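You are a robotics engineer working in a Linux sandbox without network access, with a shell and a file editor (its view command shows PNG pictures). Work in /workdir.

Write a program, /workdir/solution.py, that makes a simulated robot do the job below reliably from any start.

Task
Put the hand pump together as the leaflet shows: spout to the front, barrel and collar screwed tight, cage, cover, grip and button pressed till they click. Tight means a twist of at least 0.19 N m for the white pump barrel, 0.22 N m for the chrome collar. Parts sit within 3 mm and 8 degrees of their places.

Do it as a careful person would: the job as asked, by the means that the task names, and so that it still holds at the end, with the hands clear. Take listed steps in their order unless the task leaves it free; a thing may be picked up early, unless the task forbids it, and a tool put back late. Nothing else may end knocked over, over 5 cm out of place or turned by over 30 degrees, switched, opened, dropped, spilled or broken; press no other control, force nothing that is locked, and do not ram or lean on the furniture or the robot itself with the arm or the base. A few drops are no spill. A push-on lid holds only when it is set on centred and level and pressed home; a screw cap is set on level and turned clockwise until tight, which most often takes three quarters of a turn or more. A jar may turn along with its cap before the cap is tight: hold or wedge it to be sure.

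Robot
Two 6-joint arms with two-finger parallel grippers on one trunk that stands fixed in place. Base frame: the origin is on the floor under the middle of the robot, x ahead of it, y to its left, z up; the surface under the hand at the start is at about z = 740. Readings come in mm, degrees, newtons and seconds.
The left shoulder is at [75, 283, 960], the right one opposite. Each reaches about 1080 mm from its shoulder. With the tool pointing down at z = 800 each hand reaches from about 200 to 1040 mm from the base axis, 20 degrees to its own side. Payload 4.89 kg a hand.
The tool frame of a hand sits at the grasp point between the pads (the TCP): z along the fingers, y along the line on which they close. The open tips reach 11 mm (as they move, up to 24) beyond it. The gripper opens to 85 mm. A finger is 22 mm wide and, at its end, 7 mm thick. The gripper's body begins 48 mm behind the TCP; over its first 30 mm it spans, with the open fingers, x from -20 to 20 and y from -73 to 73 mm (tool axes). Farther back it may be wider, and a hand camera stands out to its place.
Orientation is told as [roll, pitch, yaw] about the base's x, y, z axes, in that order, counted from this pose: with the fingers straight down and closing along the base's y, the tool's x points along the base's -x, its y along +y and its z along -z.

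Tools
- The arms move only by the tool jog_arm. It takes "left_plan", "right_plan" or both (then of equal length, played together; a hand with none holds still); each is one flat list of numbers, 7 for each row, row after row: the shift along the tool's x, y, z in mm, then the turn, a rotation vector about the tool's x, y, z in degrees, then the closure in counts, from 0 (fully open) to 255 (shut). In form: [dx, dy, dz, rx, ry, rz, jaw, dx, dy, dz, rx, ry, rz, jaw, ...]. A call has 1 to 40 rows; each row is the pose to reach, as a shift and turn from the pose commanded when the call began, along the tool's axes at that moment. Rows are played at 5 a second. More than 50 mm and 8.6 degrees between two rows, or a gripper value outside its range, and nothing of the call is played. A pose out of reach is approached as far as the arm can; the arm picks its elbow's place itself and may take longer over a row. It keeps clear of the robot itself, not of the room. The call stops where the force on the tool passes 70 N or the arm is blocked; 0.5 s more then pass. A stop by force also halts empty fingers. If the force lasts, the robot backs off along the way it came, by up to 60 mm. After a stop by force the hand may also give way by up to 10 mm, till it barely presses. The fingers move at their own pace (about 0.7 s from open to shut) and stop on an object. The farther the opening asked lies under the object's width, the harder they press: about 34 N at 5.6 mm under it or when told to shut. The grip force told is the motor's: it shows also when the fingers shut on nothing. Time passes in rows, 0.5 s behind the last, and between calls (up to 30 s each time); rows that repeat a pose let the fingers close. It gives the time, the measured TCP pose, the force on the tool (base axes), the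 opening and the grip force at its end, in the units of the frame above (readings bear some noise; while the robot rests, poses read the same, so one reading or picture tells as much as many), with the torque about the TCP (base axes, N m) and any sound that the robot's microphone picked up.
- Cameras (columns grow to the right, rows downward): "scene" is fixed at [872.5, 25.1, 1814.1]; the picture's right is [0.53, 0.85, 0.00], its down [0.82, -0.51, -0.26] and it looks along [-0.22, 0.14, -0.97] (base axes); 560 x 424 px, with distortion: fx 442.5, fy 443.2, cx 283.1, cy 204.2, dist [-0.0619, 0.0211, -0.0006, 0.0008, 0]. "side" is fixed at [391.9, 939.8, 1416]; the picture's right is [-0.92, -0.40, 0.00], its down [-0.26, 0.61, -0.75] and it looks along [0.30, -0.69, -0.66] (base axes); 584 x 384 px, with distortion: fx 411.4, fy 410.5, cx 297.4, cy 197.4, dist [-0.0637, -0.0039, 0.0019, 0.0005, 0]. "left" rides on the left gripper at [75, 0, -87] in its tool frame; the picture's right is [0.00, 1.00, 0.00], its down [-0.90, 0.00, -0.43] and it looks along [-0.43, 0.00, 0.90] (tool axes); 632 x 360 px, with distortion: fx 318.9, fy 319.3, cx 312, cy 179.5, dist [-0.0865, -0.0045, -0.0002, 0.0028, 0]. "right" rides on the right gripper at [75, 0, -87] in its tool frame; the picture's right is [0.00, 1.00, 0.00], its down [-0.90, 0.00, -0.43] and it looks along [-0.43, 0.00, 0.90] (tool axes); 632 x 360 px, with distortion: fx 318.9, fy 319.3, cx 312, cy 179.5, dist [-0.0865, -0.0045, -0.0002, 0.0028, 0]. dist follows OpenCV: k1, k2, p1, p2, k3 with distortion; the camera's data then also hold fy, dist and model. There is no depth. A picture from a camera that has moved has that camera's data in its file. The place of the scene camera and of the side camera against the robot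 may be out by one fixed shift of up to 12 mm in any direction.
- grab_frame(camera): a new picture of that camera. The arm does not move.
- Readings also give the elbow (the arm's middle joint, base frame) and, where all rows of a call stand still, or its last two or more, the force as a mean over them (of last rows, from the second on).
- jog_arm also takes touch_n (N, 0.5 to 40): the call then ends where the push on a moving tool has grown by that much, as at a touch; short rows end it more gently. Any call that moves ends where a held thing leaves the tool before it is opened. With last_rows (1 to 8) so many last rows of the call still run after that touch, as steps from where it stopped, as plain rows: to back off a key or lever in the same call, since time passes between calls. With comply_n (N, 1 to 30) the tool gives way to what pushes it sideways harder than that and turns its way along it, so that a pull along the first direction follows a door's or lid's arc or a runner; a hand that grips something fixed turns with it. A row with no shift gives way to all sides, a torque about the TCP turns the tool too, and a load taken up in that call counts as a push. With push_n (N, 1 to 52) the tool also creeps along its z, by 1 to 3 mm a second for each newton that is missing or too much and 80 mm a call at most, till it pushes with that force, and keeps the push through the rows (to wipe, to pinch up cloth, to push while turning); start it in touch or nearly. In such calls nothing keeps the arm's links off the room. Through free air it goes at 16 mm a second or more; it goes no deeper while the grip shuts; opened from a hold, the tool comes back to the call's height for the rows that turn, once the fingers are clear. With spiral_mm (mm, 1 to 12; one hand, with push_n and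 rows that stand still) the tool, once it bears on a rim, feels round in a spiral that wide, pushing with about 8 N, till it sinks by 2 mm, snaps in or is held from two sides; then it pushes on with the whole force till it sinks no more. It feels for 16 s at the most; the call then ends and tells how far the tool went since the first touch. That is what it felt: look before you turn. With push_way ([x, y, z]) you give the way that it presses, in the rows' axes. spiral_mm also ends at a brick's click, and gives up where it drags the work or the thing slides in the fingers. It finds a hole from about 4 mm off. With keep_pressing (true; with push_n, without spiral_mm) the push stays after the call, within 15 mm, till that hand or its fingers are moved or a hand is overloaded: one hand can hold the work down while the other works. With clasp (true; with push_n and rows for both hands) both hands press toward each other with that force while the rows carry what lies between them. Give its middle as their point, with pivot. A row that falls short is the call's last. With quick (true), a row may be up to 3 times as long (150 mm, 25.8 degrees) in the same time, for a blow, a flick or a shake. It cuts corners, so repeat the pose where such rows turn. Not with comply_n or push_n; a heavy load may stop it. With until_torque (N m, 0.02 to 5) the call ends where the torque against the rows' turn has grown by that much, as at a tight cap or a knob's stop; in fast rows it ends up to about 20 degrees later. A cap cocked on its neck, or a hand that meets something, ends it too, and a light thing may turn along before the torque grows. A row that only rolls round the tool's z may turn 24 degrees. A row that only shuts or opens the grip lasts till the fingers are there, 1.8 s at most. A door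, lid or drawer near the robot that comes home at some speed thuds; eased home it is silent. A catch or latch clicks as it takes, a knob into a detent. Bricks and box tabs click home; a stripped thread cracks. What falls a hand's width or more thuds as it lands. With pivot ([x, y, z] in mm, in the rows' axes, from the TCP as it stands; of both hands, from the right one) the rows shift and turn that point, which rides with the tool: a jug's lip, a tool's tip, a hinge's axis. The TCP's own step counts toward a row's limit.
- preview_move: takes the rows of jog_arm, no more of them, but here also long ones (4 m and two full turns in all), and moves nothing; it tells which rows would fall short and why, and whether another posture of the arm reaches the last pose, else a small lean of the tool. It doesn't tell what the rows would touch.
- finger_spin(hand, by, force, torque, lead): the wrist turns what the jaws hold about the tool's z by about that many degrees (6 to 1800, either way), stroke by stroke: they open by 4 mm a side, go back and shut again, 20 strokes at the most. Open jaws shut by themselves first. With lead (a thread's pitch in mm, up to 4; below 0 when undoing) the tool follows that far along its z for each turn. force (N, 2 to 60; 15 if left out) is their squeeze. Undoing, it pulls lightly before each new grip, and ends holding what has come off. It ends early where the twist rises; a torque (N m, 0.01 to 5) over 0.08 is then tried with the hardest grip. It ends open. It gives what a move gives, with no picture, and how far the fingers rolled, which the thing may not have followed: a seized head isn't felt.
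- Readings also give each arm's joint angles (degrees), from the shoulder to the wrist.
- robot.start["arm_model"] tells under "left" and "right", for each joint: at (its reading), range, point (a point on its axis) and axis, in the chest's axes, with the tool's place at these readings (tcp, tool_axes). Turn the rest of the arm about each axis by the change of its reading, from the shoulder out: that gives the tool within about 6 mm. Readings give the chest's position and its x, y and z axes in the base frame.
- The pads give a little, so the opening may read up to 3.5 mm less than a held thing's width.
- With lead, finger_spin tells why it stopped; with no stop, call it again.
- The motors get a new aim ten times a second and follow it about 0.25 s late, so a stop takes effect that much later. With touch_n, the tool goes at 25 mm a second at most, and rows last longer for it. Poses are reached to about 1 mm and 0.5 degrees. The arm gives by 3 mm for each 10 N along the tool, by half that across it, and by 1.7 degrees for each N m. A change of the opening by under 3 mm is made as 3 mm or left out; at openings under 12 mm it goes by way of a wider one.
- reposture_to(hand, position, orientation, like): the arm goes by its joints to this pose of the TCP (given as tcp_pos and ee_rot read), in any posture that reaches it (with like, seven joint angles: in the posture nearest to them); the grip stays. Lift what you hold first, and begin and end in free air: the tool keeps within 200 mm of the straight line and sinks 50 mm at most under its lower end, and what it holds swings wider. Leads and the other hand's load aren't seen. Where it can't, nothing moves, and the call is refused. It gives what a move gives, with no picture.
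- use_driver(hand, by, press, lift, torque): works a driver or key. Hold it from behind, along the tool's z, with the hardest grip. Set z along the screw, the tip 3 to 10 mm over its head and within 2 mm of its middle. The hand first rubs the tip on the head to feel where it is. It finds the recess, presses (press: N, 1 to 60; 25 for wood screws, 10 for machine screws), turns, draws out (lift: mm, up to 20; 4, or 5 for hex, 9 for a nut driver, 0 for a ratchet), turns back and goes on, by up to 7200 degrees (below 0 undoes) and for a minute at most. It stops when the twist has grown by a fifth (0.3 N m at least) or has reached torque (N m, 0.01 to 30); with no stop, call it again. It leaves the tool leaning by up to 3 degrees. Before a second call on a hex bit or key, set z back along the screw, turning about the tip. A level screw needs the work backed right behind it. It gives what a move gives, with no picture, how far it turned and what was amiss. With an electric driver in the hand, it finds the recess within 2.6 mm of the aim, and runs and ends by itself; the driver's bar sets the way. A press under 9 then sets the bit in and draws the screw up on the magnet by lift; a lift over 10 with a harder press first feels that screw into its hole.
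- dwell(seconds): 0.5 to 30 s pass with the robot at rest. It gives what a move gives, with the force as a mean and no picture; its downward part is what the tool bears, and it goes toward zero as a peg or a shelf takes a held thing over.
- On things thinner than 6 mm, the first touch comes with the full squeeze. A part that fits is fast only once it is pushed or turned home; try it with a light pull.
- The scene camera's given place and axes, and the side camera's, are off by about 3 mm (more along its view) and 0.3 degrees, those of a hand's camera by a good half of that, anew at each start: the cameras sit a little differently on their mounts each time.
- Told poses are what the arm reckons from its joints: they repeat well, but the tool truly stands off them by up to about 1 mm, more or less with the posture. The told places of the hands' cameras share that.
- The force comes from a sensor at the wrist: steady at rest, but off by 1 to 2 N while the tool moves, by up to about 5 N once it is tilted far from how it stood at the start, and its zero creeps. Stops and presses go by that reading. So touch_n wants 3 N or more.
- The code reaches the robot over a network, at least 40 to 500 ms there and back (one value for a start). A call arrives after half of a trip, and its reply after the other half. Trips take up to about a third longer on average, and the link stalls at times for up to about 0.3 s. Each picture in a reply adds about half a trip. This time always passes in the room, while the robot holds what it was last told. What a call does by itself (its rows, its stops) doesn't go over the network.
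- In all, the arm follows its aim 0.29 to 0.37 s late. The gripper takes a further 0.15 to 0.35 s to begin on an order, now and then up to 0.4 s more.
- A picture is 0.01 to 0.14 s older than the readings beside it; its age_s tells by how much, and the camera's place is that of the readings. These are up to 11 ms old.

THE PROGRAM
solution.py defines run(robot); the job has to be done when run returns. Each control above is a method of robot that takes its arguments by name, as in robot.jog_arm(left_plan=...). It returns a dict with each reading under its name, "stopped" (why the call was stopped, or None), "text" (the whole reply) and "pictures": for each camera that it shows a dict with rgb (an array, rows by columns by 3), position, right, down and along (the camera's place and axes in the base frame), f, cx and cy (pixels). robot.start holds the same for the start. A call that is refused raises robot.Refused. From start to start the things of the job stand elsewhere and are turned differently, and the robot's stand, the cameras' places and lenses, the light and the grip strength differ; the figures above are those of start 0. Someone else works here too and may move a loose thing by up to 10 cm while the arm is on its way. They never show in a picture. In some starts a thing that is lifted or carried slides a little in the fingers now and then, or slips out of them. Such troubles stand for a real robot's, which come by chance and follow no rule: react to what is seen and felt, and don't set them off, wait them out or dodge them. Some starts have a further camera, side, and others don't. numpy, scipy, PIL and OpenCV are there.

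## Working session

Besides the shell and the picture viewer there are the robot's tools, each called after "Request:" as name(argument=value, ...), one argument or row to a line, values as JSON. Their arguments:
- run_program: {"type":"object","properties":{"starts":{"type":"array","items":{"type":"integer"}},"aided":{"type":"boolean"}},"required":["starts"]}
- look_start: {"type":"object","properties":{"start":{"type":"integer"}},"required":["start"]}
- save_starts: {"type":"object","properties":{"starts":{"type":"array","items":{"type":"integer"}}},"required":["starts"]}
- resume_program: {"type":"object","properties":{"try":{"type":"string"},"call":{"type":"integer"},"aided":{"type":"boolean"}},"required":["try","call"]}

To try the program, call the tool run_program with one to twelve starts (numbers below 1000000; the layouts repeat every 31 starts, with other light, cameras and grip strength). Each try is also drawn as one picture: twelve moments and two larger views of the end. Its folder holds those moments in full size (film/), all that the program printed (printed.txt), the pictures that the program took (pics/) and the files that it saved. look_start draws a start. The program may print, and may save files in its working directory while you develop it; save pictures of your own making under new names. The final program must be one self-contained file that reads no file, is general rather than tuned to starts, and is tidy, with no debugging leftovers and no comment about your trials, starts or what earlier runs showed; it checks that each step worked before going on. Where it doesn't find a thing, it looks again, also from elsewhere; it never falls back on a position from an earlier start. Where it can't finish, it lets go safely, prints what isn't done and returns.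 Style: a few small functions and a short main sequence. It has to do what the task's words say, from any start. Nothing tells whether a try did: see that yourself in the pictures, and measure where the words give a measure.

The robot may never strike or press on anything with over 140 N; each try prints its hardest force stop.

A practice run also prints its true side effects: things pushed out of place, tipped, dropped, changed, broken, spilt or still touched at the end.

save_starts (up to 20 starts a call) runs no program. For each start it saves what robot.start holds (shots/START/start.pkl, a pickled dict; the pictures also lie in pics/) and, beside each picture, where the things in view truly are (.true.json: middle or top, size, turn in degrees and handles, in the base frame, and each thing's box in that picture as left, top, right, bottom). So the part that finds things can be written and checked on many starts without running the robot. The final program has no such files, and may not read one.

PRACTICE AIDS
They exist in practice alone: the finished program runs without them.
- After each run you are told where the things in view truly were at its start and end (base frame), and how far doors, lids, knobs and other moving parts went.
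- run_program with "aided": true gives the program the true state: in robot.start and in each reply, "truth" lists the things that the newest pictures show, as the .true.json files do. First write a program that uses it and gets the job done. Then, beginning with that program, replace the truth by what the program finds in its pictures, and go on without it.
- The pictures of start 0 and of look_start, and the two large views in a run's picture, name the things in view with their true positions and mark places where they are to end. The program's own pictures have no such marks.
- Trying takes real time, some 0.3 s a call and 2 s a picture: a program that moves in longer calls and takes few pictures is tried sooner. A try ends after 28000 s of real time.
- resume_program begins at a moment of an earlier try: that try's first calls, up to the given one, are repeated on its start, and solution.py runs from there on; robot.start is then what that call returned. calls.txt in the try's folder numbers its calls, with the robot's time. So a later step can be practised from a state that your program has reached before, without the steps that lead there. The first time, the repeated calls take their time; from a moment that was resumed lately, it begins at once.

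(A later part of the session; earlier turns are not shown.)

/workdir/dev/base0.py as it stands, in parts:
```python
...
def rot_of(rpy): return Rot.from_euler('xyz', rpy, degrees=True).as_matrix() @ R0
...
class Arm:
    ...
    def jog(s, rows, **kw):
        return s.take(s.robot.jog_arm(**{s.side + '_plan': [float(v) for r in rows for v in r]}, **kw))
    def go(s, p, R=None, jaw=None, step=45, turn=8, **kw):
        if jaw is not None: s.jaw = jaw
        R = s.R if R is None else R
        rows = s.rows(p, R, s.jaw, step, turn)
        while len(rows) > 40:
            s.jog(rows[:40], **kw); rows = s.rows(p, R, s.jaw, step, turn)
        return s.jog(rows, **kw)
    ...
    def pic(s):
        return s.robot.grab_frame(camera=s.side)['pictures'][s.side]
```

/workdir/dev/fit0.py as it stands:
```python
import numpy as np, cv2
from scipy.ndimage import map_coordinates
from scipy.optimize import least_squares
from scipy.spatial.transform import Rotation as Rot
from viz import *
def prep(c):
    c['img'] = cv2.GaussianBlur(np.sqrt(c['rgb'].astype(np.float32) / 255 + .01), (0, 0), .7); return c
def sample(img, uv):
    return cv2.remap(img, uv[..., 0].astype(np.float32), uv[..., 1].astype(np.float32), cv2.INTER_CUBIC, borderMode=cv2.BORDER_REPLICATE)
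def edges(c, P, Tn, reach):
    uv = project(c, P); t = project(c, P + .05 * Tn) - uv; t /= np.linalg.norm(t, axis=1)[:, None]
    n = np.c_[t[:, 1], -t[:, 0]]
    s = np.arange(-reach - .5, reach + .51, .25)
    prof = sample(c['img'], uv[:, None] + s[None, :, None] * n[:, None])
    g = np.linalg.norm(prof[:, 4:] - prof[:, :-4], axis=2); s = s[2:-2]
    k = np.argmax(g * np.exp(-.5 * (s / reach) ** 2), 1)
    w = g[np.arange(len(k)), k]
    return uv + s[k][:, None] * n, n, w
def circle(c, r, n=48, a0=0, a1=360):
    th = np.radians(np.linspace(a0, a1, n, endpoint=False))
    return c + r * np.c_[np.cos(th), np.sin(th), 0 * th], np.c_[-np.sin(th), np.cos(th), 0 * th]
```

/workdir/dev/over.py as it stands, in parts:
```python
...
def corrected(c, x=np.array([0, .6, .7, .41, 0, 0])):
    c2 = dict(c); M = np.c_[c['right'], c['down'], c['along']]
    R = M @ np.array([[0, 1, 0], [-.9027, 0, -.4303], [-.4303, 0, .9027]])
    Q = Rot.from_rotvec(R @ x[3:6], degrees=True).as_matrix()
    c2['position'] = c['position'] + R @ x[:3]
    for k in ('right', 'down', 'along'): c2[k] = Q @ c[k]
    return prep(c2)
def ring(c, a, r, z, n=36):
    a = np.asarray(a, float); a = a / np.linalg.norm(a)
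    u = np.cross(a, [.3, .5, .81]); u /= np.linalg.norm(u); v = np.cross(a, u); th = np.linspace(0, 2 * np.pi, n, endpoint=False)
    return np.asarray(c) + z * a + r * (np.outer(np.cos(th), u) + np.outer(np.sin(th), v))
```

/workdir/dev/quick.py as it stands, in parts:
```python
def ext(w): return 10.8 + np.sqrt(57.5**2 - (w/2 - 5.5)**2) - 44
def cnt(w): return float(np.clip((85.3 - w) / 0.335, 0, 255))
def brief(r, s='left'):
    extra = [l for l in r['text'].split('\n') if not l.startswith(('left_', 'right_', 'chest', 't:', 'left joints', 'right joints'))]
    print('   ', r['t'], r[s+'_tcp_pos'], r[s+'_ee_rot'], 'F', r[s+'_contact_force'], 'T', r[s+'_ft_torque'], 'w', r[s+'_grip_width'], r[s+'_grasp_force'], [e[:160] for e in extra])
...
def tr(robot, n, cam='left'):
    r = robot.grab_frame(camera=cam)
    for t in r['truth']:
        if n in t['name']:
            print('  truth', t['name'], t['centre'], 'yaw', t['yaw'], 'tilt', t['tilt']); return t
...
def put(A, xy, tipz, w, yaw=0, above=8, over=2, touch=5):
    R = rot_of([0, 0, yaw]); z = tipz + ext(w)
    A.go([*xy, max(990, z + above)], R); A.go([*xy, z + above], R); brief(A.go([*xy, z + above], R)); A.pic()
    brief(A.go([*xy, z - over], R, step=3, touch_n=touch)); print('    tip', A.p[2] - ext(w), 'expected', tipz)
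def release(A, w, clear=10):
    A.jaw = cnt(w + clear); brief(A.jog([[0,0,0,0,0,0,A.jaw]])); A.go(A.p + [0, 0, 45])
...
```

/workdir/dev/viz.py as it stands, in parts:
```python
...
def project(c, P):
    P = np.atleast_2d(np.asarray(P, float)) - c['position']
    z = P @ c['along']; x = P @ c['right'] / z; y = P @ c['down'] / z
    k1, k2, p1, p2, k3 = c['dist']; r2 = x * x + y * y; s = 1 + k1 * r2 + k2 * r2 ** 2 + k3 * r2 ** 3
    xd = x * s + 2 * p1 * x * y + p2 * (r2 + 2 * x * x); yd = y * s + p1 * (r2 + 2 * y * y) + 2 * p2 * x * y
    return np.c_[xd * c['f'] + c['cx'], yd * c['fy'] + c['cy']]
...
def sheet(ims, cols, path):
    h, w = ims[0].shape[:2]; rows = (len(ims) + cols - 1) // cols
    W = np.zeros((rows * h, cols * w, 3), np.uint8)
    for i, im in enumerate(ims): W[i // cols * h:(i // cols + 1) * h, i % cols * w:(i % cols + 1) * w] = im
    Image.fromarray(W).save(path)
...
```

Request:
resume_program(
  try="007_start0",
  call=105,
  aided=true,
)

```text
start 0: the program ran to its end; ended at 380 s after 73 calls; force stops 0; side effects: none; picture: runs/008_start0/film.png
truly, at the start (base frame, mm): blue valve ball middle [738.0, 129.0, 748.0], turned 131.0 degrees; black gasket middle [678.0, 129.0, 748.0], turned -75.0 degrees; chrome spout middle [685.0, 623.0, 758.0], turned 79.0 degrees; green outlet valve middle [925.0, 129.0, 749.0], turned 128.0 degrees; orange plunger middle [578.0, 36.0, 789.0], turned -95.0 degrees; grey guide bush middle [766.0, -77.0, 756.0], turned -173.0 degrees; red rod seal middle [881.0, 105.0, 750.0], turned 71.0 degrees; yellow ball cage middle [626.0, 3.0, 759.0], turned 95.0 degrees; white pump barrel middle [647.0, 361.0, 767.0], turned -32.0 degrees; chrome valve cover middle [691.0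, -155.0, 752.0], turned -5.0 degrees; chrome collar middle [774.0, 70.0, 765.0], turned -90.0 degrees; black ribbed grip middle [712.0, 475.0, 750.0], turned 137.0 degrees; grey grip button middle [779.0, -10.0, 763.0], turned -90.0 degrees; hand pump leaflet middle [893.0, 464.0, 873.0], turned -89.0 degrees; small draining board middle [744.0, -5.0, 750.0], turned -90.0 degrees
truly, at the end (base frame, mm): black gasket middle [680.0, 124.0, 749.0], turned -75.0 degrees; chrome spout middle [685.0, 623.0, 758.0], turned 79.0 degrees; green outlet valve middle [925.0, 129.0, 749.0], turned 128.0 degrees; orange plunger middle [744.0, 230.0, 871.0], turned -96.0 degrees; grey guide bush middle [744.0, 230.0, 881.0], turned -170.0 degrees; red rod seal middle [883.0, 103.0, 750.0], turned 70.0 degrees; yellow ball cage middle [744.0, 230.0, 811.0], turned 95.0 degrees; white pump barrel middle [744.0, 230.0, 835.0], turned 170.0 degrees; chrome valve cover middle [691.0, -155.0, 752.0], turned -5.0 degrees; chrome collar middle [776.0, 69.0, 765.0], turned -90.0 degrees; black ribbed grip middle [712.0, 475.0, 750.0], turned 137.0 degrees; grey grip button middle [780.0, -11.0, 763.0], turned -90.0 degrees; hand pump leaflet middle [893.0, 464.0, 873.0], turned -89.0 degrees; small draining board middle [745.0, -6.0, 750.0], turned -90.0 degrees
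5 0.0 ['stopped in row 1 (left hand): the held thing left the tool; the commanded pose is now the measured one']
  truth chrome spout [685.0, 623.0, 758.0] yaw 79.0 tilt 0
    312.9 [744.4, 229.4, 916.6] [0.0, 0.3, -89.8] F [-0.7, -0.8, 0.5] T [0.1, -0.1, 0.03] w 47.5 0.1 []
    317.7 [744.3, 229.5, 866.4] [0.1, -0.4, -89.8] F [-0.4, -0.5, 0.1] T [0.08, -0.05, 0.03] w 47.5 0.0 []
    tip 846.6849737787081 expected 849
  truth chrome spout [685.0, 623.0, 758.0] yaw 79.0 tilt 0
    319.7 [744.2, 229.6, 866.4] [0.1, -0.4, -89.8] F [-0.3, -0.4, -0.2] T [0.07, -0.03, 0.02] w 65.6 0.1 []
  truth chrome spout [685.0, 623.0, 758.0] yaw 79.0 tilt 0
plunger
    334.3 [577.6, 36.2, 839.7] [-0.2, 0.0, 0.1] F [0.1, -0.4, 0.1] T [0.05, 0.0, 0.02] w 31.6 0.0 []
    335.8 [577.7, 36.2, 839.7] [-0.2, 0.0, 0.1] F [0.0, -0.7, 0.5] T [0.1, -0.01, 0.02] w 11.9 24.1 []
  truth orange plunger [579.0, 36.0, 939.0] yaw -96.0 tilt 0
    342.3 [744.0, 229.8, 986.6] [-0.5, -0.2, -0.1] F [-0.6, 0.1, -0.7] T [-0.02, -0.09, 0.02] w 11.9 24.3 []
    348.5 [744.4, 229.7, 921.8] [0.0, -0.1, -0.1] F [-0.8, -0.6, 0.5] T [0.06, -0.12, 0.01] w 11.9 24.2 ["stopped in row 23 (left hand): the force on the tool changed by as much as was asked; the commanded pose now lies on the row's line, as far along as the tool go"]
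    tip 897.5021739541397 expected 897
  truth orange plunger [744.0, 230.0, 871.0] yaw -96.0 tilt 0
    350.5 [744.4, 229.8, 921.9] [0.0, 0.0, -0.1] F [-0.6, -0.4, 0.4] T [0.05, -0.09, 0.02] w 21.6 0.1 []
  truth orange plunger [744.0, 230.0, 871.0] yaw -96.0 tilt 0
bush
    360.8 [766.6, -77.3, 778.9] [0.1, -0.2, -0.2] F [-0.1, -0.4, 0.3] T [0.06, -0.02, 0.03] w 48.9 0.1 []
    362.9 [766.6, -77.2, 779.1] [-0.1, 0.5, -0.2] F [-0.2, -0.9, 0.8] T [0.13, -0.04, 0.02] w 36.5 33.4 []
  truth grey guide bush [764.0, -76.0, 966.0] yaw -172.0 tilt 1
    371.5 [744.3, 229.6, 956.1] [-0.1, 0.2, -0.2] F [-0.2, -0.7, 0.2] T [0.09, -0.02, 0.01] w 36.5 33.4 []
    376.4 [744.2, 229.5, 909.5] [0.0, -0.4, -0.2] F [-1.2, -1.1, 0.2] T [0.09, -0.08, 0.02] w 36.5 32.6 ["stopped in row 18 (left hand): the force on the tool changed by as much as was asked; the commanded pose now lies on the row's line, as far along as the tool go"]
    tip 886.6888403976493 expected 881.5
  truth grey guide bush [744.0, 230.0, 886.0] yaw -172.0 tilt 1
    378.4 [744.2, 229.5, 909.7] [0.0, -0.5, -0.2] F [-0.3, -0.9, 0.3] T [0.12, -0.04, 0.03] w 47.5 0.0 []
  truth grey guide bush [744.0, 230.0, 881.0] yaw -170.0 tilt 0
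```

```bash
cd /workdir; head -19 runs/008_start0/printed.txt | cut -c1-330; head -12 runs/008_start0/calls.txt | tail -2; sed -n 104,122p runs/008_start0/calls.txt
```

```text
    262.0 [744.4, 229.2, 879.7] [-0.4, -0.2, 5.2] F [-0.3, -0.3, -0.3] T [0.03, -0.05, 0.02] w 58.1 0.0 ['fingers rolled: 161.0', 'strokes: 4', 'stopped: the twist at the wrist rose to the torque asked for']
['stopped', 'text', 't', 'chest position', 'chest axes', 'fingers rolled', 'strokes', 'truth', 'pictures']
  truth white pump barrel [744.0, 230.0, 835.0] yaw 170.0 tilt 0
gasket
    271.3 [678.2, 132.9, 765.1] [-0.3, 13.1, 89.6] F [0.1, -0.4, 0.3] T [0.06, 0.0, 0.0] w 68.0 0.1 []
    272.8 [678.3, 132.9, 765.6] [-0.2, 13.1, 89.6] F [0.2, -0.6, 1.9] T [0.07, 0.05, 0.0] w 53.7 1.5 []
  truth black gasket [680.0, 124.0, 749.0] yaw -75.0 tilt 15
    280.9 [744.3, 230.1, 907.2] [0.1, 0.0, 0.0] F [-0.8, -0.8, 0.0] T [0.09, -0.11, 0.02] w 52.9 0.0 []
    285.9 [743.9, 229.4, 854.6] [0.1, 0.0, 0.0] F [-0.4, -0.3, 0.2] T [0.04, -0.06, 0.01] w 52.9 0.1 []
    tip 834.8849737787082 expected 840
  truth black gasket [680.0, 124.0, 749.0] yaw -75.0 tilt 15
    288.1 [744.0, 229.5, 854.6] [-0.4, 0.3, 0.0] F [-0.8, -0.4, 0.5] T [0.05, -0.12, 0.03] w 65.9 0.1 []
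  truth black gasket [680.0, 124.0, 749.0] yaw -75.0 tilt 15
spout
    300.2 [650.7, 629.5, 783.7] [-0.1, 0.2, 79.0] F [0.0, -0.6, 0.3] T [0.07, 0.0, 0.01] w 72.1 0.2 ["stopped in row 5 (left hand): the force on the tool changed by as much as was asked; the commanded pose now lies on the row's line, as far along as the tool got"]
    302.8 [651.0, 630.2, 789.7] [0.1, 0.1, 79.0] F [0.0, -0.3, -0.1] T [0.04, -0.01, 0.0] w 47.5 0.0 ['stopped in row 1 (left hand): the held thing left the tool; the commanded pose is now the measured one']
  truth chrome spout [685.0, 623.0, 758.0] yaw 79.0 tilt 0
    312.9 [744.4, 229.4, 916.6] [0.0, 0.3, -89.8] F [-0.7, -0.8, 0.5] T [0.1, -0.1, 0.03] w 47.5 0.1 []
    317.7 [744.3, 229.5, 866.4] [0.1, -0.4, -89.8] F [-0.4, -0.5, 0.1] T [0.08, -0.05, 0.03] w 47.5 0.0 []
11 13.9 s jog_arm
12 15.0 s jog_arm
104 166.9 s grab_frame
105 234.9 s finger_spin
106 262.0 s finger_spin
107 262.4 s grab_frame
108 263.9 s jog_arm
109 264.2 s grab_frame
110 267.4 s jog_arm
111 269.2 s jog_arm
112 271.3 s jog_arm
113 272.8 s jog_arm
114 274.7 s jog_arm
115 275.0 s grab_frame
116 278.5 s jog_arm
117 279.8 s jog_arm
118 280.9 s jog_arm
119 281.2 s grab_frame
120 285.9 s jog_arm
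121 286.2 s grab_frame
122 288.1 s jog_arm
```

```bash
cd /workdir
cat dev/base0.py dev/quick.py > solution.py; cat >> solution.py <<'E'
def run(robot):
    L = Arm(robot, 'left'); L.jaw = cnt(58)
    out = []
    a = np.array([0, .225, .974]); c = np.array([678, 129, 748.]); yt = np.array([1., 0, 0]); R = np.c_[np.cross(yt, -a), yt, -a]
    p = c + a * (ext(56) - 1.8)
    L.go([*c[:2], 950], R, jaw=cnt(68)); L.go(p + a * 30, R); brief(L.go(p, R, step=8, touch_n=5)); out.append(L.pic())
    for w in (59, 55):
        L.jaw = cnt(w); brief(L.jog([[0,0,0,0,0,0,L.jaw]])); out.append(L.pic()); tr(robot, 'gasket')
    for dz in (3, 20):
        brief(L.go(L.p + [0, 0, dz], step=5)); out.append(L.pic()); tr(robot, 'gasket')
    for w in (51, 47, 43):
        L.jaw = cnt(w); brief(L.jog([[0,0,0,0,0,0,L.jaw]])); out.append(L.pic()); tr(robot, 'gasket')
    pickle.dump(out, open('g.pkl', 'wb'))
E
```

```text
(no output)
```

Request:
resume_program(
  try="008_start0",
  call=109,
  aided=true,
)

```text
start 0: the program ran to its end; ended at 290 s after 25 calls; force stops 0; side effects: none; picture: runs/009_start0/film.png
truly, at the start (base frame, mm): blue valve ball middle [738.0, 129.0, 748.0], turned 131.0 degrees; black gasket middle [678.0, 129.0, 748.0], turned -75.0 degrees; chrome spout middle [685.0, 623.0, 758.0], turned 79.0 degrees; green outlet valve middle [925.0, 129.0, 749.0], turned 128.0 degrees; orange plunger middle [578.0, 36.0, 789.0], turned -95.0 degrees; grey guide bush middle [766.0, -77.0, 756.0], turned -173.0 degrees; red rod seal middle [881.0, 105.0, 750.0], turned 71.0 degrees; yellow ball cage middle [626.0, 3.0, 759.0], turned 95.0 degrees; white pump barrel middle [647.0, 361.0, 767.0], turned -32.0 degrees; chrome valve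 cover middle [691.0, -155.0, 752.0], turned -5.0 degrees; chrome collar middle [774.0, 70.0, 765.0], turned -90.0 degrees; black ribbed grip middle [712.0, 475.0, 750.0], turned 137.0 degrees; grey grip button middle [779.0, -10.0, 763.0], turned -90.0 degrees; hand pump leaflet middle [893.0, 464.0, 873.0], turned -89.0 degrees; small draining board middle [744.0, -5.0, 750.0], turned -90.0 degrees
truly, at the end (base frame, mm): black gasket middle [678.0, 129.0, 748.0], turned -75.0 degrees; chrome spout middle [685.0, 623.0, 758.0], turned 79.0 degrees; green outlet valve middle [925.0, 129.0, 749.0], turned 128.0 degrees; orange plunger middle [578.0, 36.0, 789.0], turned -95.0 degrees; grey guide bush middle [766.0, -77.0, 756.0], turned -173.0 degrees; red rod seal middle [882.0, 105.0, 750.0], turned 70.0 degrees; yellow ball cage middle [744.0, 230.0, 811.0], turned 95.0 degrees; white pump barrel middle [744.0, 230.0, 835.0], turned 170.0 degrees; chrome valve cover middle [691.0, -155.0, 752.0], turned -5.0 degrees; chrome collar middle [774.0, 70.0, 765.0], turned -90.0 degrees; black ribbed grip middle [712.0, 475.0, 750.0], turned 137.0 degrees; grey grip button middle [779.0, -10.0, 763.0], turned -90.0 degrees; small draining board middle [744.0, -5.0, 750.0], turned -90.0 degrees; hand pump leaflet middle [893.0, 464.0, 873.0], turned -89.0 degrees
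    271.5 [678.1, 133.6, 766.1] [-0.1, -13.1, -90.2] F [0.0, -0.7, -0.1] T [0.09, -0.01, 0.0] w 68.0 0.1 []
    273.4 [678.1, 133.7, 766.2] [-0.1, -13.1, -90.2] F [0.0, -0.6, 0.1] T [0.07, 0.0, -0.01] w 58.9 0.1 []
  truth black gasket [678.0, 129.0, 748.0] yaw -75.0 tilt 13
    276.1 [678.1, 133.7, 766.2] [-0.1, -13.1, -90.2] F [-0.4, -0.6, 0.1] T [0.09, -0.05, 0.01] w 54.8 0.0 []
  truth black gasket [678.0, 129.0, 748.0] yaw -75.0 tilt 13
    278.2 [677.9, 133.8, 768.4] [0.0, -13.1, -90.2] F [-0.2, -0.4, -0.1] T [0.04, -0.03, 0.0] w 54.8 0.1 []
  truth black gasket [678.0, 129.0, 748.0] yaw -75.0 tilt 13
    280.9 [677.9, 134.0, 788.8] [0.0, -13.1, -90.2] F [-0.5, -0.9, 0.3] T [0.14, -0.06, 0.01] w 54.8 0.0 []
  truth black gasket [678.0, 129.0, 748.0] yaw -75.0 tilt 13
    283.5 [677.9, 133.9, 788.7] [-0.1, -13.1, -90.2] F [-0.3, -0.7, 0.0] T [0.1, -0.05, 0.0] w 50.8 0.1 []
  truth black gasket [678.0, 129.0, 748.0] yaw -75.0 tilt 13
    286.2 [677.9, 133.9, 788.7] [-0.1, -13.1, -90.2] F [-0.5, -0.7, 0.3] T [0.11, -0.07, 0.0] w 47.2 0.1 []
  truth black gasket [678.0, 129.0, 748.0] yaw -75.0 tilt 13
    288.9 [677.9, 133.9, 788.7] [-0.1, -13.1, -90.2] F [-0.6, -0.5, 0.4] T [0.1, -0.09, 0.01] w 43.2 0.0 []
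  truth black gasket [678.0, 129.0, 748.0] yaw -75.0 tilt 13
```

```bash
cd /workdir; python3 - <<'E'
import sys,glob; sys.path.insert(0,'dev')
from viz import *
out=pickle.load(open(sorted(glob.glob('runs/*/g.pkl'))[-1],'rb'))
sheet([cv2.resize(c['rgb'][130:310,192:432],None,fx=1.7,fy=1.7,interpolation=cv2.INTER_CUBIC) for c in out],4,'pics/a.png')
E
```

```text
(no output)
```

View /workdir/pics/a.png

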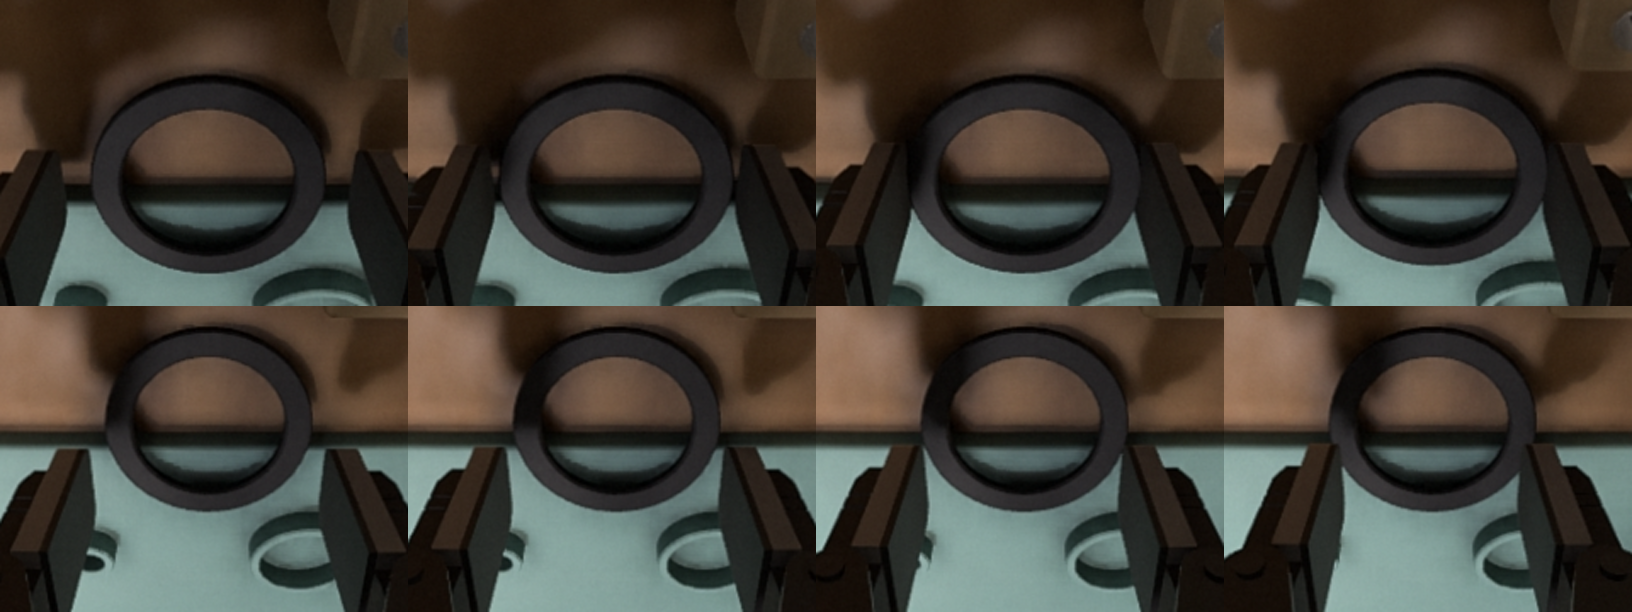

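```bash
cd /workdir; cat dev/base0.py dev/quick.py > solution.py; cat >> solution.py <<'E'
def run(robot):
    L = Arm(robot, 'left'); L.jaw = cnt(68)
    out = []
    for w in (53, 49):
        L.jaw = cnt(w); brief(L.jog([[0,0,0,0,0,0,L.jaw]] * 3)); out.append(L.pic()); tr(robot, 'gasket')
    for dz in (3, 20):
        brief(L.go(L.p + [0, 0, dz], step=5)); out.append(L.pic()); tr(robot, 'gasket')
    for w in (53, 45, 40, 52):
        L.jaw = cnt(w); brief(L.jog([[0,0,0,0,0,0,L.jaw]] * 3)); out.append(L.pic()); tr(robot, 'gasket')
    pickle.dump(out, open('g.pkl', 'wb'))
E
```

```text
(no output)
```

Request:
resume_program(
  try="009_start0",
  call=113,
  aided=true,
)

```text
start 0: the program ran to its end; ended at 294 s after 24 calls; force stops 0; side effects: none; picture: runs/010_start0/film.png
truly, at the start (base frame, mm): blue valve ball middle [738.0, 129.0, 748.0], turned 131.0 degrees; black gasket middle [678.0, 129.0, 748.0], turned -75.0 degrees; chrome spout middle [685.0, 623.0, 758.0], turned 79.0 degrees; green outlet valve middle [925.0, 129.0, 749.0], turned 128.0 degrees; orange plunger middle [578.0, 36.0, 789.0], turned -95.0 degrees; grey guide bush middle [766.0, -77.0, 756.0], turned -173.0 degrees; red rod seal middle [881.0, 105.0, 750.0], turned 71.0 degrees; yellow ball cage middle [626.0, 3.0, 759.0], turned 95.0 degrees; white pump barrel middle [647.0, 361.0, 767.0], turned -32.0 degrees; chrome valve cover middle [691.0, -155.0, 752.0], turned -5.0 degrees; chrome collar middle [774.0, 70.0, 765.0], turned -90.0 degrees; black ribbed grip middle [712.0, 475.0, 750.0], turned 137.0 degrees; grey grip button middle [779.0, -10.0, 763.0], turned -90.0 degrees; hand pump leaflet middle [893.0, 464.0, 873.0], turned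 -89.0 degrees; small draining board middle [744.0, -5.0, 750.0], turned -90.0 degrees
truly, at the end (base frame, mm): black gasket middle [678.0, 128.0, 748.0], turned -75.0 degrees; chrome spout middle [685.0, 623.0, 758.0], turned 79.0 degrees; green outlet valve middle [925.0, 129.0, 749.0], turned 128.0 degrees; orange plunger middle [578.0, 36.0, 789.0], turned -95.0 degrees; grey guide bush middle [766.0, -77.0, 756.0], turned -173.0 degrees; red rod seal middle [881.0, 105.0, 750.0], turned 70.0 degrees; yellow ball cage middle [744.0, 230.0, 811.0], turned 95.0 degrees; white pump barrel middle [744.0, 230.0, 835.0], turned 170.0 degrees; chrome valve cover middle [691.0, -155.0, 752.0], turned -5.0 degrees; chrome collar middle [774.0, 70.0, 765.0], turned -90.0 degrees; black ribbed grip middle [712.0, 475.0, 750.0], turned 137.0 degrees; grey grip button middle [779.0, -10.0, 763.0], turned -90.0 degrees; small draining board middle [744.0, -5.0, 750.0], turned -90.0 degrees; hand pump leaflet middle [893.0, 464.0, 873.0], turned -89.0 degrees
    273.9 [677.9, 133.6, 766.4] [-0.1, -13.1, -90.2] F [-0.2, -0.4, 0.1] T [0.04, -0.04, 0.0] w 53.7 1.9 []
  truth black gasket [678.0, 129.0, 748.0] yaw -75.0 tilt 13
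    277.3 [678.1, 133.7, 766.3] [0.0, -13.1, -90.2] F [0.2, 0.1, 1.5] T [0.02, -0.03, 0.02] w 50.0 1.9 []
  truth black gasket [678.0, 129.0, 748.0] yaw -75.0 tilt 13
    279.4 [678.0, 133.9, 769.2] [0.0, -13.1, -90.2] F [-0.1, -0.9, -0.3] T [0.1, -0.02, -0.01] w 49.1 0.0 []
  truth black gasket [678.0, 128.0, 748.0] yaw -75.0 tilt 13
    282.1 [677.6, 134.1, 788.3] [0.0, -13.1, -90.2] F [-0.1, -0.6, -0.3] T [0.06, -0.04, -0.01] w 48.9 0.0 []
  truth black gasket [678.0, 128.0, 748.0] yaw -75.0 tilt 13
    284.9 [677.6, 134.1, 788.2] [0.0, -13.1, -90.2] F [-0.1, -0.1, 0.0] T [0.01, -0.03, -0.01] w 52.9 0.1 []
  truth black gasket [678.0, 128.0, 748.0] yaw -75.0 tilt 13
    287.8 [677.6, 134.1, 788.2] [0.0, -13.1, -90.2] F [0.0, -0.2, -0.4] T [0.01, -0.01, -0.01] w 44.8 0.0 []
  truth black gasket [678.0, 128.0, 748.0] yaw -75.0 tilt 13
    290.5 [677.6, 134.1, 788.2] [0.0, -13.1, -90.2] F [0.0, -0.9, -0.4] T [0.11, 0.0, -0.02] w 40.0 0.0 []
  truth black gasket [678.0, 128.0, 748.0] yaw -75.0 tilt 13
    293.4 [677.6, 134.1, 788.2] [0.0, -13.1, -90.2] F [-0.1, -0.6, -0.3] T [0.08, -0.03, -0.02] w 52.1 0.1 []
  truth black gasket [678.0, 128.0, 748.0] yaw -75.0 tilt 13
```

```bash
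cd /workdir; python3 - <<'E'
import sys,glob; sys.path.insert(0,'dev')
from viz import *
out=pickle.load(open(sorted(glob.glob('runs/*/g.pkl'))[-1],'rb'))
sheet([cv2.resize(c['rgb'][130:310,192:432],None,fx=1.7,fy=1.7,interpolation=cv2.INTER_CUBIC) for c in out],4,'pics/a.png')
E
```

```text
(no output)
```

View /workdir/pics/a.png

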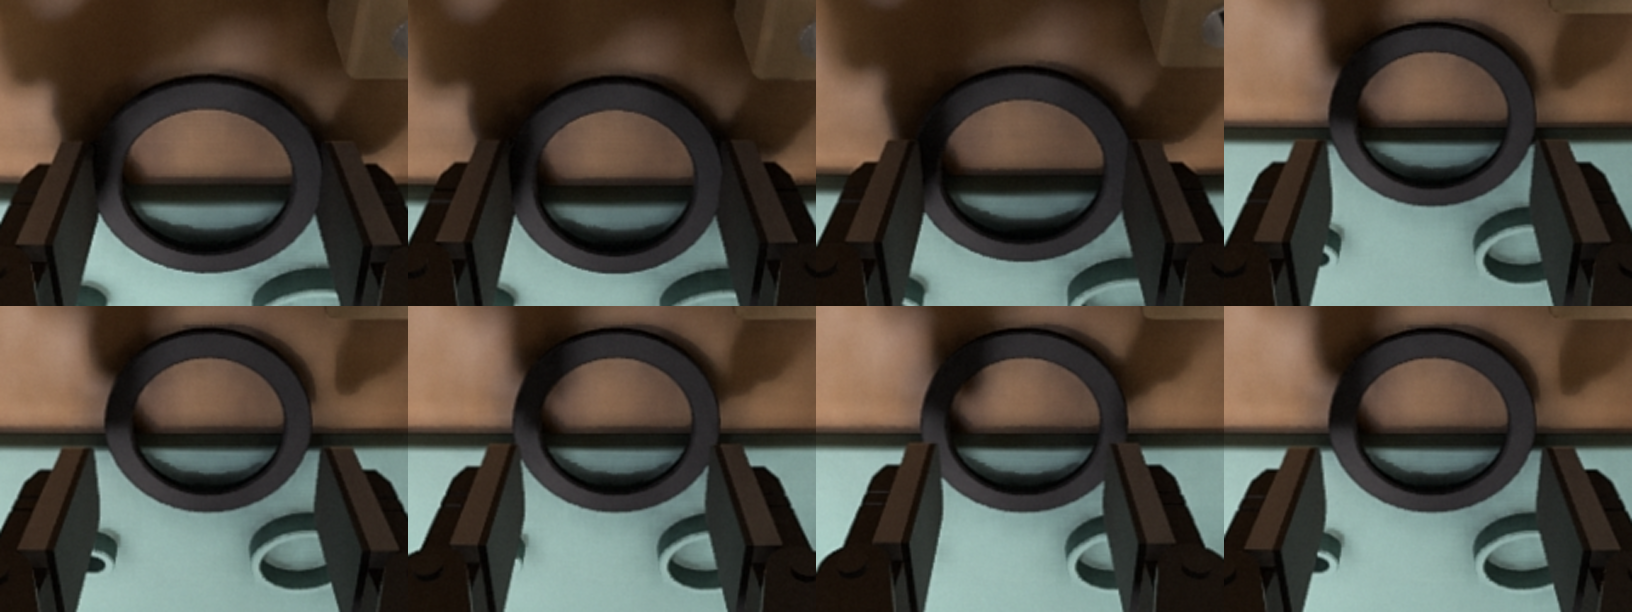

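```bash
cd /workdir; python3 - <<'E'
import sys,glob; sys.path.insert(0,'dev')
from over import *
from base0 import rot_of
out=pickle.load(open('runs/009_start0/g.pkl','rb'))
def ext(w): return 10.8 + np.sqrt(57.5**2 - (w/2 - 5.5)**2) - 44
ims=[]
for i,(p,rpy,w) in {0:([678.1,133.6,766.1],[-.1,-13.1,-90.2],68),2:([678.1,133.7,766.2],[-.1,-13.1,-90.2],54.8),4:([677.9,134.0,788.8],[0,-13.1,-90.2],54.8)}.items():
    R=rot_of(rpy);p=np.array(p)
    c=dict(out[i]);c['position']=p+R@[75,0,-87];c=corrected(c,np.array([-.17,.55,.52,.33,0,0]))
    a=np.array([0,.225,.974]);b=np.array([678,129,748.])
    pts=[ring(b,a,r,z,60) for r,z in[(28,2),(21,2),(28,-2),(21,-2)]]
    pts+=[np.array([p+R@[x,sg*w/2,ext(w)] for x in np.linspace(-11,11,8) for sg in(-1,1)]+[p+R@[11,sg*w/2,z] for z in np.linspace(ext(w)-37,ext(w),12) for sg in(-1,1)])]
    uv=project(c,np.vstack(pts))
    im=cv2.resize(((c['rgb'][170:290,222:402]/255.)**.55*255).astype(np.uint8),None,fx=5,fy=5,interpolation=cv2.INTER_CUBIC)
    for u,v in uv: cv2.circle(im,(int(((u-222+.5)*5-.5)*16),int(((v-170+.5)*5-.5)*16)),20,(0,255,255),-1,cv2.LINE_AA,4)
    ims.append(im)
sheet(ims[:2],2,'pics/a.png')
E
```

```text
(no output)
```

View /workdir/pics/a.png

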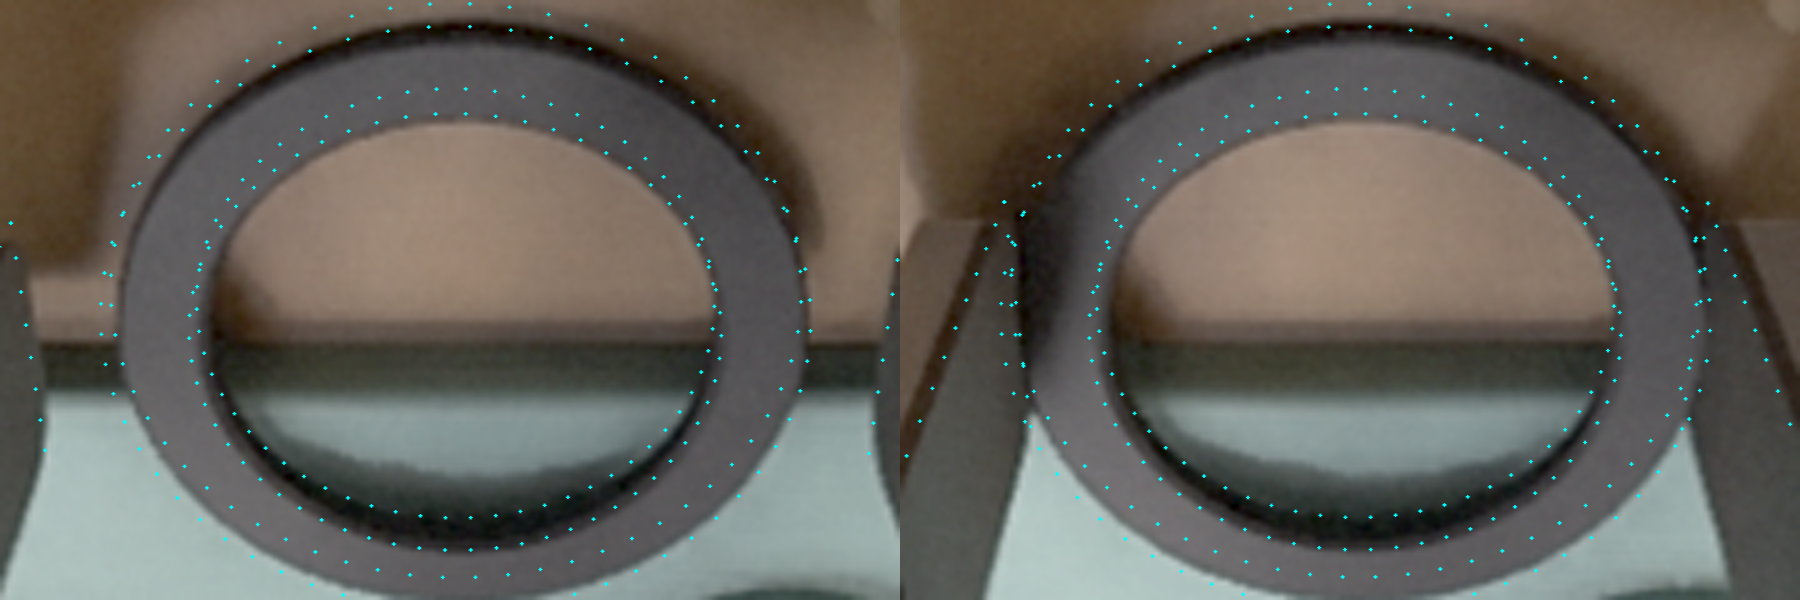

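```bash
cd /workdir; cat dev/base0.py dev/quick.py > solution.py; cat >> solution.py <<'E'
def run(robot):
    L = Arm(robot, 'left'); L.jaw = cnt(68)
    out = []
    L.jaw = cnt(53); brief(L.jog([[0,0,0,0,0,0,L.jaw]] * 3))
    for dz in (3, 20):
        brief(L.go(L.p + [0, 0, dz], step=5)); t = tr(robot, 'gasket')
    R = rot_of([0, 0, 0])
    if t['centre'][2] < 760:
        print('wall grip')
        R1 = L.R.copy(); c = np.array(t['centre'], float); a = -R1[:, 2]
        p = c + R1[:, 1] * 24 + a * (ext(7) - 2)
        L.go(p + a * 25, R1, jaw=cnt(20)); brief(L.go(p, R1, step=4, touch_n=4)); L.jaw = 255; brief(L.jog([[0,0,0,0,0,0,L.jaw]] * 3))
        brief(L.go(L.p + [0, 0, 30], step=10)); tr(robot, 'gasket')
        L.go([640, 260, 790], R); brief(L.go([640, 260, 760], R, step=4, touch_n=4)); release(L, 7, 12)
    else:
        L.go([640, 240, 790], R); brief(L.go([640, 240, 756], R, step=4, touch_n=4)); release(L, 55, 12)
    for w, dz, step in ((53.5, .5, 10), (52, .5, 10), (50, .5, 10), (46, .5, 10), (53, .5, 45), (53, 1.5, 10)):
        t = tr(robot, 'gasket'); c = np.array(t['centre'], float)
        print('TRIAL', w, dz, step)
        L.go([*c[:2], 790], R, jaw=cnt(66)); L.go([*c[:2], 740 + dz + ext(w)], R, step=8)
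        L.jaw = cnt(w); brief(L.jog([[0,0,0,0,0,0,L.jaw]] * 3))
        brief(L.go(L.p + [0, 0, 45], step=step)); tr(robot, 'gasket'); out.append(L.pic())
        L.go([*c[:2], 741 + ext(w)], R, step=10); L.jaw = cnt(66); L.jog([[0,0,0,0,0,0,L.jaw]]); L.go([*c[:2], 790], R)
    pickle.dump(out, open('g.pkl', 'wb'))
E
```

```text
(no output)
```

Request:
resume_program(
  try="009_start0",
  call=113,
  aided=true,
)

```text
start 0: the program ran to its end; ended at 375 s after 74 calls; force stops 0; side effects: none; picture: runs/011_start0/film.png
truly, at the start (base frame, mm): blue valve ball middle [738.0, 129.0, 748.0], turned 131.0 degrees; black gasket middle [678.0, 129.0, 748.0], turned -75.0 degrees; chrome spout middle [685.0, 623.0, 758.0], turned 79.0 degrees; green outlet valve middle [925.0, 129.0, 749.0], turned 128.0 degrees; orange plunger middle [578.0, 36.0, 789.0], turned -95.0 degrees; grey guide bush middle [766.0, -77.0, 756.0], turned -173.0 degrees; red rod seal middle [881.0, 105.0, 750.0], turned 71.0 degrees; yellow ball cage middle [626.0, 3.0, 759.0], turned 95.0 degrees; white pump barrel middle [647.0, 361.0, 767.0], turned -32.0 degrees; chrome valve cover middle [691.0, -155.0, 752.0], turned -5.0 degrees; chrome collar middle [774.0, 70.0, 765.0], turned -90.0 degrees; black ribbed grip middle [712.0, 475.0, 750.0], turned 137.0 degrees; grey grip button middle [779.0, -10.0, 763.0], turned -90.0 degrees; hand pump leaflet middle [893.0, 464.0, 873.0], turned -89.0 degrees; small draining board middle [744.0, -5.0, 750.0], turned -90.0 degrees
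truly, at the end (base frame, mm): black gasket middle [640.0, 242.0, 742.0], turned 15.0 degrees; chrome spout middle [685.0, 623.0, 758.0], turned 79.0 degrees; green outlet valve middle [925.0, 129.0, 749.0], turned 128.0 degrees; orange plunger middle [578.0, 36.0, 789.0], turned -95.0 degrees; grey guide bush middle [766.0, -77.0, 756.0], turned -173.0 degrees; red rod seal middle [881.0, 105.0, 750.0], turned 70.0 degrees; yellow ball cage middle [744.0, 230.0, 811.0], turned 95.0 degrees; white pump barrel middle [744.0, 230.0, 835.0], turned 169.0 degrees; chrome valve cover middle [691.0, -155.0, 752.0], turned -5.0 degrees; chrome collar middle [774.0, 70.0, 765.0], turned -90.0 degrees; black ribbed grip middle [712.0, 475.0, 750.0], turned 137.0 degrees; grey grip button middle [779.0, -10.0, 763.0], turned -90.0 degrees; small draining board middle [744.0, -5.0, 750.0], turned -90.0 degrees; hand pump leaflet middle [893.0, 464.0, 873.0], turned -89.0 degrees
h black gasket [680.0, 130.0, 778.0] yaw -76.0 tilt 13
    291.7 [639.6, 259.7, 764.7] [-0.2, 0.2, 0.0] F [-0.5, -0.2, 0.5] T [0.01, -0.09, 0.04] w 9.7 33.8 ["stopped in row 8 (left hand): the force on the tool changed by as much as was asked; the commanded pose now lies on the row's line, as far along as the tool got"]
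    293.2 [639.6, 259.7, 764.7] [-0.2, 0.2, 0.0] F [-0.5, 0.0, 0.7] T [-0.02, -0.08, 0.03] w 19.7 0.0 []
  truth black gasket [640.0, 238.0, 742.0] yaw 13.0 tilt 0
TRIAL 53.5 0.5 10
    300.4 [640.5, 237.4, 760.2] [0.1, -0.1, 0.0] F [-0.9, -0.5, 0.4] T [0.08, -0.12, 0.01] w 54.3 1.1 []
    302.3 [640.4, 237.7, 806.0] [0.1, -0.1, 0.0] F [-0.5, -1.0, -0.1] T [0.14, -0.05, 0.02] w 53.7 0.0 []
  truth black gasket [640.0, 238.0, 742.0] yaw 14.0 tilt 0
  truth black gasket [640.0, 238.0, 742.0] yaw 14.0 tilt 0
TRIAL 52 0.5 10
    313.6 [640.0, 238.0, 760.8] [-0.1, -0.1, 0.0] F [-0.5, -0.4, 0.0] T [0.05, -0.07, 0.03] w 52.4 1.6 []
    315.5 [640.0, 237.9, 805.8] [-0.1, -0.1, 0.0] F [-0.5, -0.6, -0.5] T [0.09, -0.08, 0.0] w 52.1 0.0 []
  truth black gasket [640.0, 239.0, 742.0] yaw 14.0 tilt 0
  truth black gasket [639.0, 239.0, 742.0] yaw 14.0 tilt 0
TRIAL 50 0.5 10
    326.9 [638.3, 238.7, 764.7] [0.0, -0.1, 0.0] F [-2.3, -1.2, 7.5] T [0.11, -0.09, 0.01] w 50.5 1.5 []
    328.8 [638.4, 239.2, 807.0] [-0.1, -0.1, 0.0] F [-0.5, -1.0, -0.3] T [0.14, -0.07, 0.01] w 50.0 0.0 []
  truth black gasket [639.0, 240.0, 742.0] yaw 15.0 tilt 0
  truth black gasket [640.0, 240.0, 742.0] yaw 15.0 tilt 0
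TRIAL 46 0.5 10
    340.5 [640.5, 239.8, 765.4] [-0.2, -0.1, -0.1] F [-1.4, -2.4, 6.6] T [0.01, -0.07, 0.02] w 46.4 0.9 []
    342.4 [640.4, 240.3, 807.9] [0.0, 0.0, -0.1] F [-0.5, -0.4, -0.2] T [0.05, -0.08, 0.01] w 45.9 0.0 []
  truth black gasket [639.0, 240.0, 742.0] yaw 15.0 tilt 0
  truth black gasket [639.0, 240.0, 742.0] yaw 14.0 tilt 0
TRIAL 53 0.5 45
    354.0 [638.7, 240.6, 760.9] [0.0, 0.1, 0.4] F [-0.2, -0.7, 0.0] T [0.09, -0.02, 0.03] w 53.7 1.4 []
    355.1 [639.1, 240.8, 806.1] [0.0, 0.0, 0.4] F [-0.4, -1.2, -0.7] T [0.16, -0.06, -0.01] w 52.9 0.1 []
  truth black gasket [640.0, 242.0, 742.0] yaw 15.0 tilt 0
  truth black gasket [640.0, 242.0, 742.0] yaw 15.0 tilt 0
TRIAL 53 1.5 10
    366.2 [639.8, 241.8, 763.2] [-0.1, 0.0, 0.0] F [-0.9, -1.6, 2.5] T [0.03, -0.09, 0.01] w 53.2 1.2 []
    368.1 [639.7, 242.1, 807.1] [0.0, 0.0, 0.0] F [-0.1, -0.8, 0.0] T [0.11, -0.01, 0.01] w 53.2 0.0 []
  truth black gasket [640.0, 242.0, 742.0] yaw 15.0 tilt 0
```

```bash
cd /workdir; head -12 $(ls -d runs/* | tail -1)/printed.txt | cut -c1-150
```

```text
    273.9 [678.2, 133.7, 766.3] [-0.1, -13.1, -90.2] F [-0.2, -0.4, 0.1] T [0.04, -0.04, 0.0] w 53.7 1.5 []
    275.0 [678.4, 133.9, 768.0] [-0.1, -13.1, -90.2] F [0.1, -0.5, -0.5] T [0.06, -0.01, -0.01] w 53.7 2.6 []
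  truth black gasket [678.0, 129.0, 748.0] yaw -75.0 tilt 13
    277.2 [677.9, 134.0, 788.7] [0.0, -13.1, -90.2] F [0.0, -0.6, 0.3] T [0.08, -0.01, -0.02] w 52.9 0.0 []
  truth black gasket [678.0, 129.0, 748.0] yaw -75.0 tilt 13
wall grip
    281.7 [701.9, 134.5, 770.0] [0.0, -13.1, -90.2] F [0.0, -0.7, 0.3] T [0.11, -0.01, -0.01] w 20.0 0.1 []
    283.6 [701.8, 134.4, 769.7] [0.0, -13.1, -90.2] F [-0.3, -0.7, 0.1] T [0.11, -0.05, 0.02] w 9.7 33.3 []
    285.3 [702.1, 134.0, 799.9] [0.0, -13.1, -90.2] F [0.3, -0.1, -0.2] T [0.01, 0.04, -0.01] w 9.7 33.9 []
  truth black gasket [680.0, 130.0, 778.0] yaw -76.0 tilt 13
    291.7 [639.6, 259.7, 764.7] [-0.2, 0.2, 0.0] F [-0.5, -0.2, 0.5] T [0.01, -0.09, 0.04] w 9.7 33.8 ["stopped in row 8 (left hand): the force on the
    293.2 [639.6, 259.7, 764.7] [-0.2, 0.2, 0.0] F [-0.5, 0.0, 0.7] T [-0.02, -0.08, 0.03] w 19.7 0.0 []
```

```bash
cd /workdir
tail -1 runs/011_start0/calls.txt; cat dev/base0.py dev/quick.py > solution.py; cat >> solution.py <<'E'
def run(robot):
    L = Arm(robot, 'left'); L.jaw = cnt(66); out = []
    R = rot_of([0, 0, 0])
    L.go([640, 264, 790], R, jaw=cnt(20)); brief(L.go([640, 264, 740.8 + ext(10)], R, step=8)); L.jaw = 255; brief(L.jog([[0,0,0,0,0,0,L.jaw]] * 2))
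    L.go([640, 264, 920]); t = tr(robot, 'gasket'); out.append(L.pic())
    R = rot_of([6, 0, 0])
    off = np.array([0, -22.2, ext(10)])
    def at(z): return np.array([*B, z]) - R @ off
    L.go(at(890), R); brief(L.go(at(885), R)); tr(robot, 'gasket'); out.append(L.pic())
    brief(L.go(at(872), R, step=2, touch_n=3)); tr(robot, 'gasket'); out.append(L.pic())
    L.jaw = cnt(17); brief(L.jog([[0,0,0,0,0,0,L.jaw]] * 2)); tr(robot, 'gasket'); out.append(L.pic())
    L.go(L.p + [0, 0, 30]); tr(robot, 'gasket'); out.append(L.pic())
    print('spout')
    d=np.array([np.sin(np.radians(79)),-np.cos(np.radians(79)),0]); c=np.array([685,623,740.])-d*34.5
    pick(L, c[:2], 750, 56, yaw=-11, clear=16); tr(robot, 'spout'); out.append(L.pic())
    L.go([*B, 990], rot_of([0, 0, -90]))
    put(L, B, 849, 56, yaw=-179.5, above=48); tr(robot, 'spout'); release(L, 56); L.go(L.p + [0, 0, 30]); tr(robot, 'spout')
    L.go(L.p, rot_of([0, 0, -90])); L.go(L.p, rot_of([0, 0, 0])); out.append(L.pic())
    pickle.dump(out, open('g.pkl', 'wb'))
E
```

```text
187 374.4 s jog_arm
```

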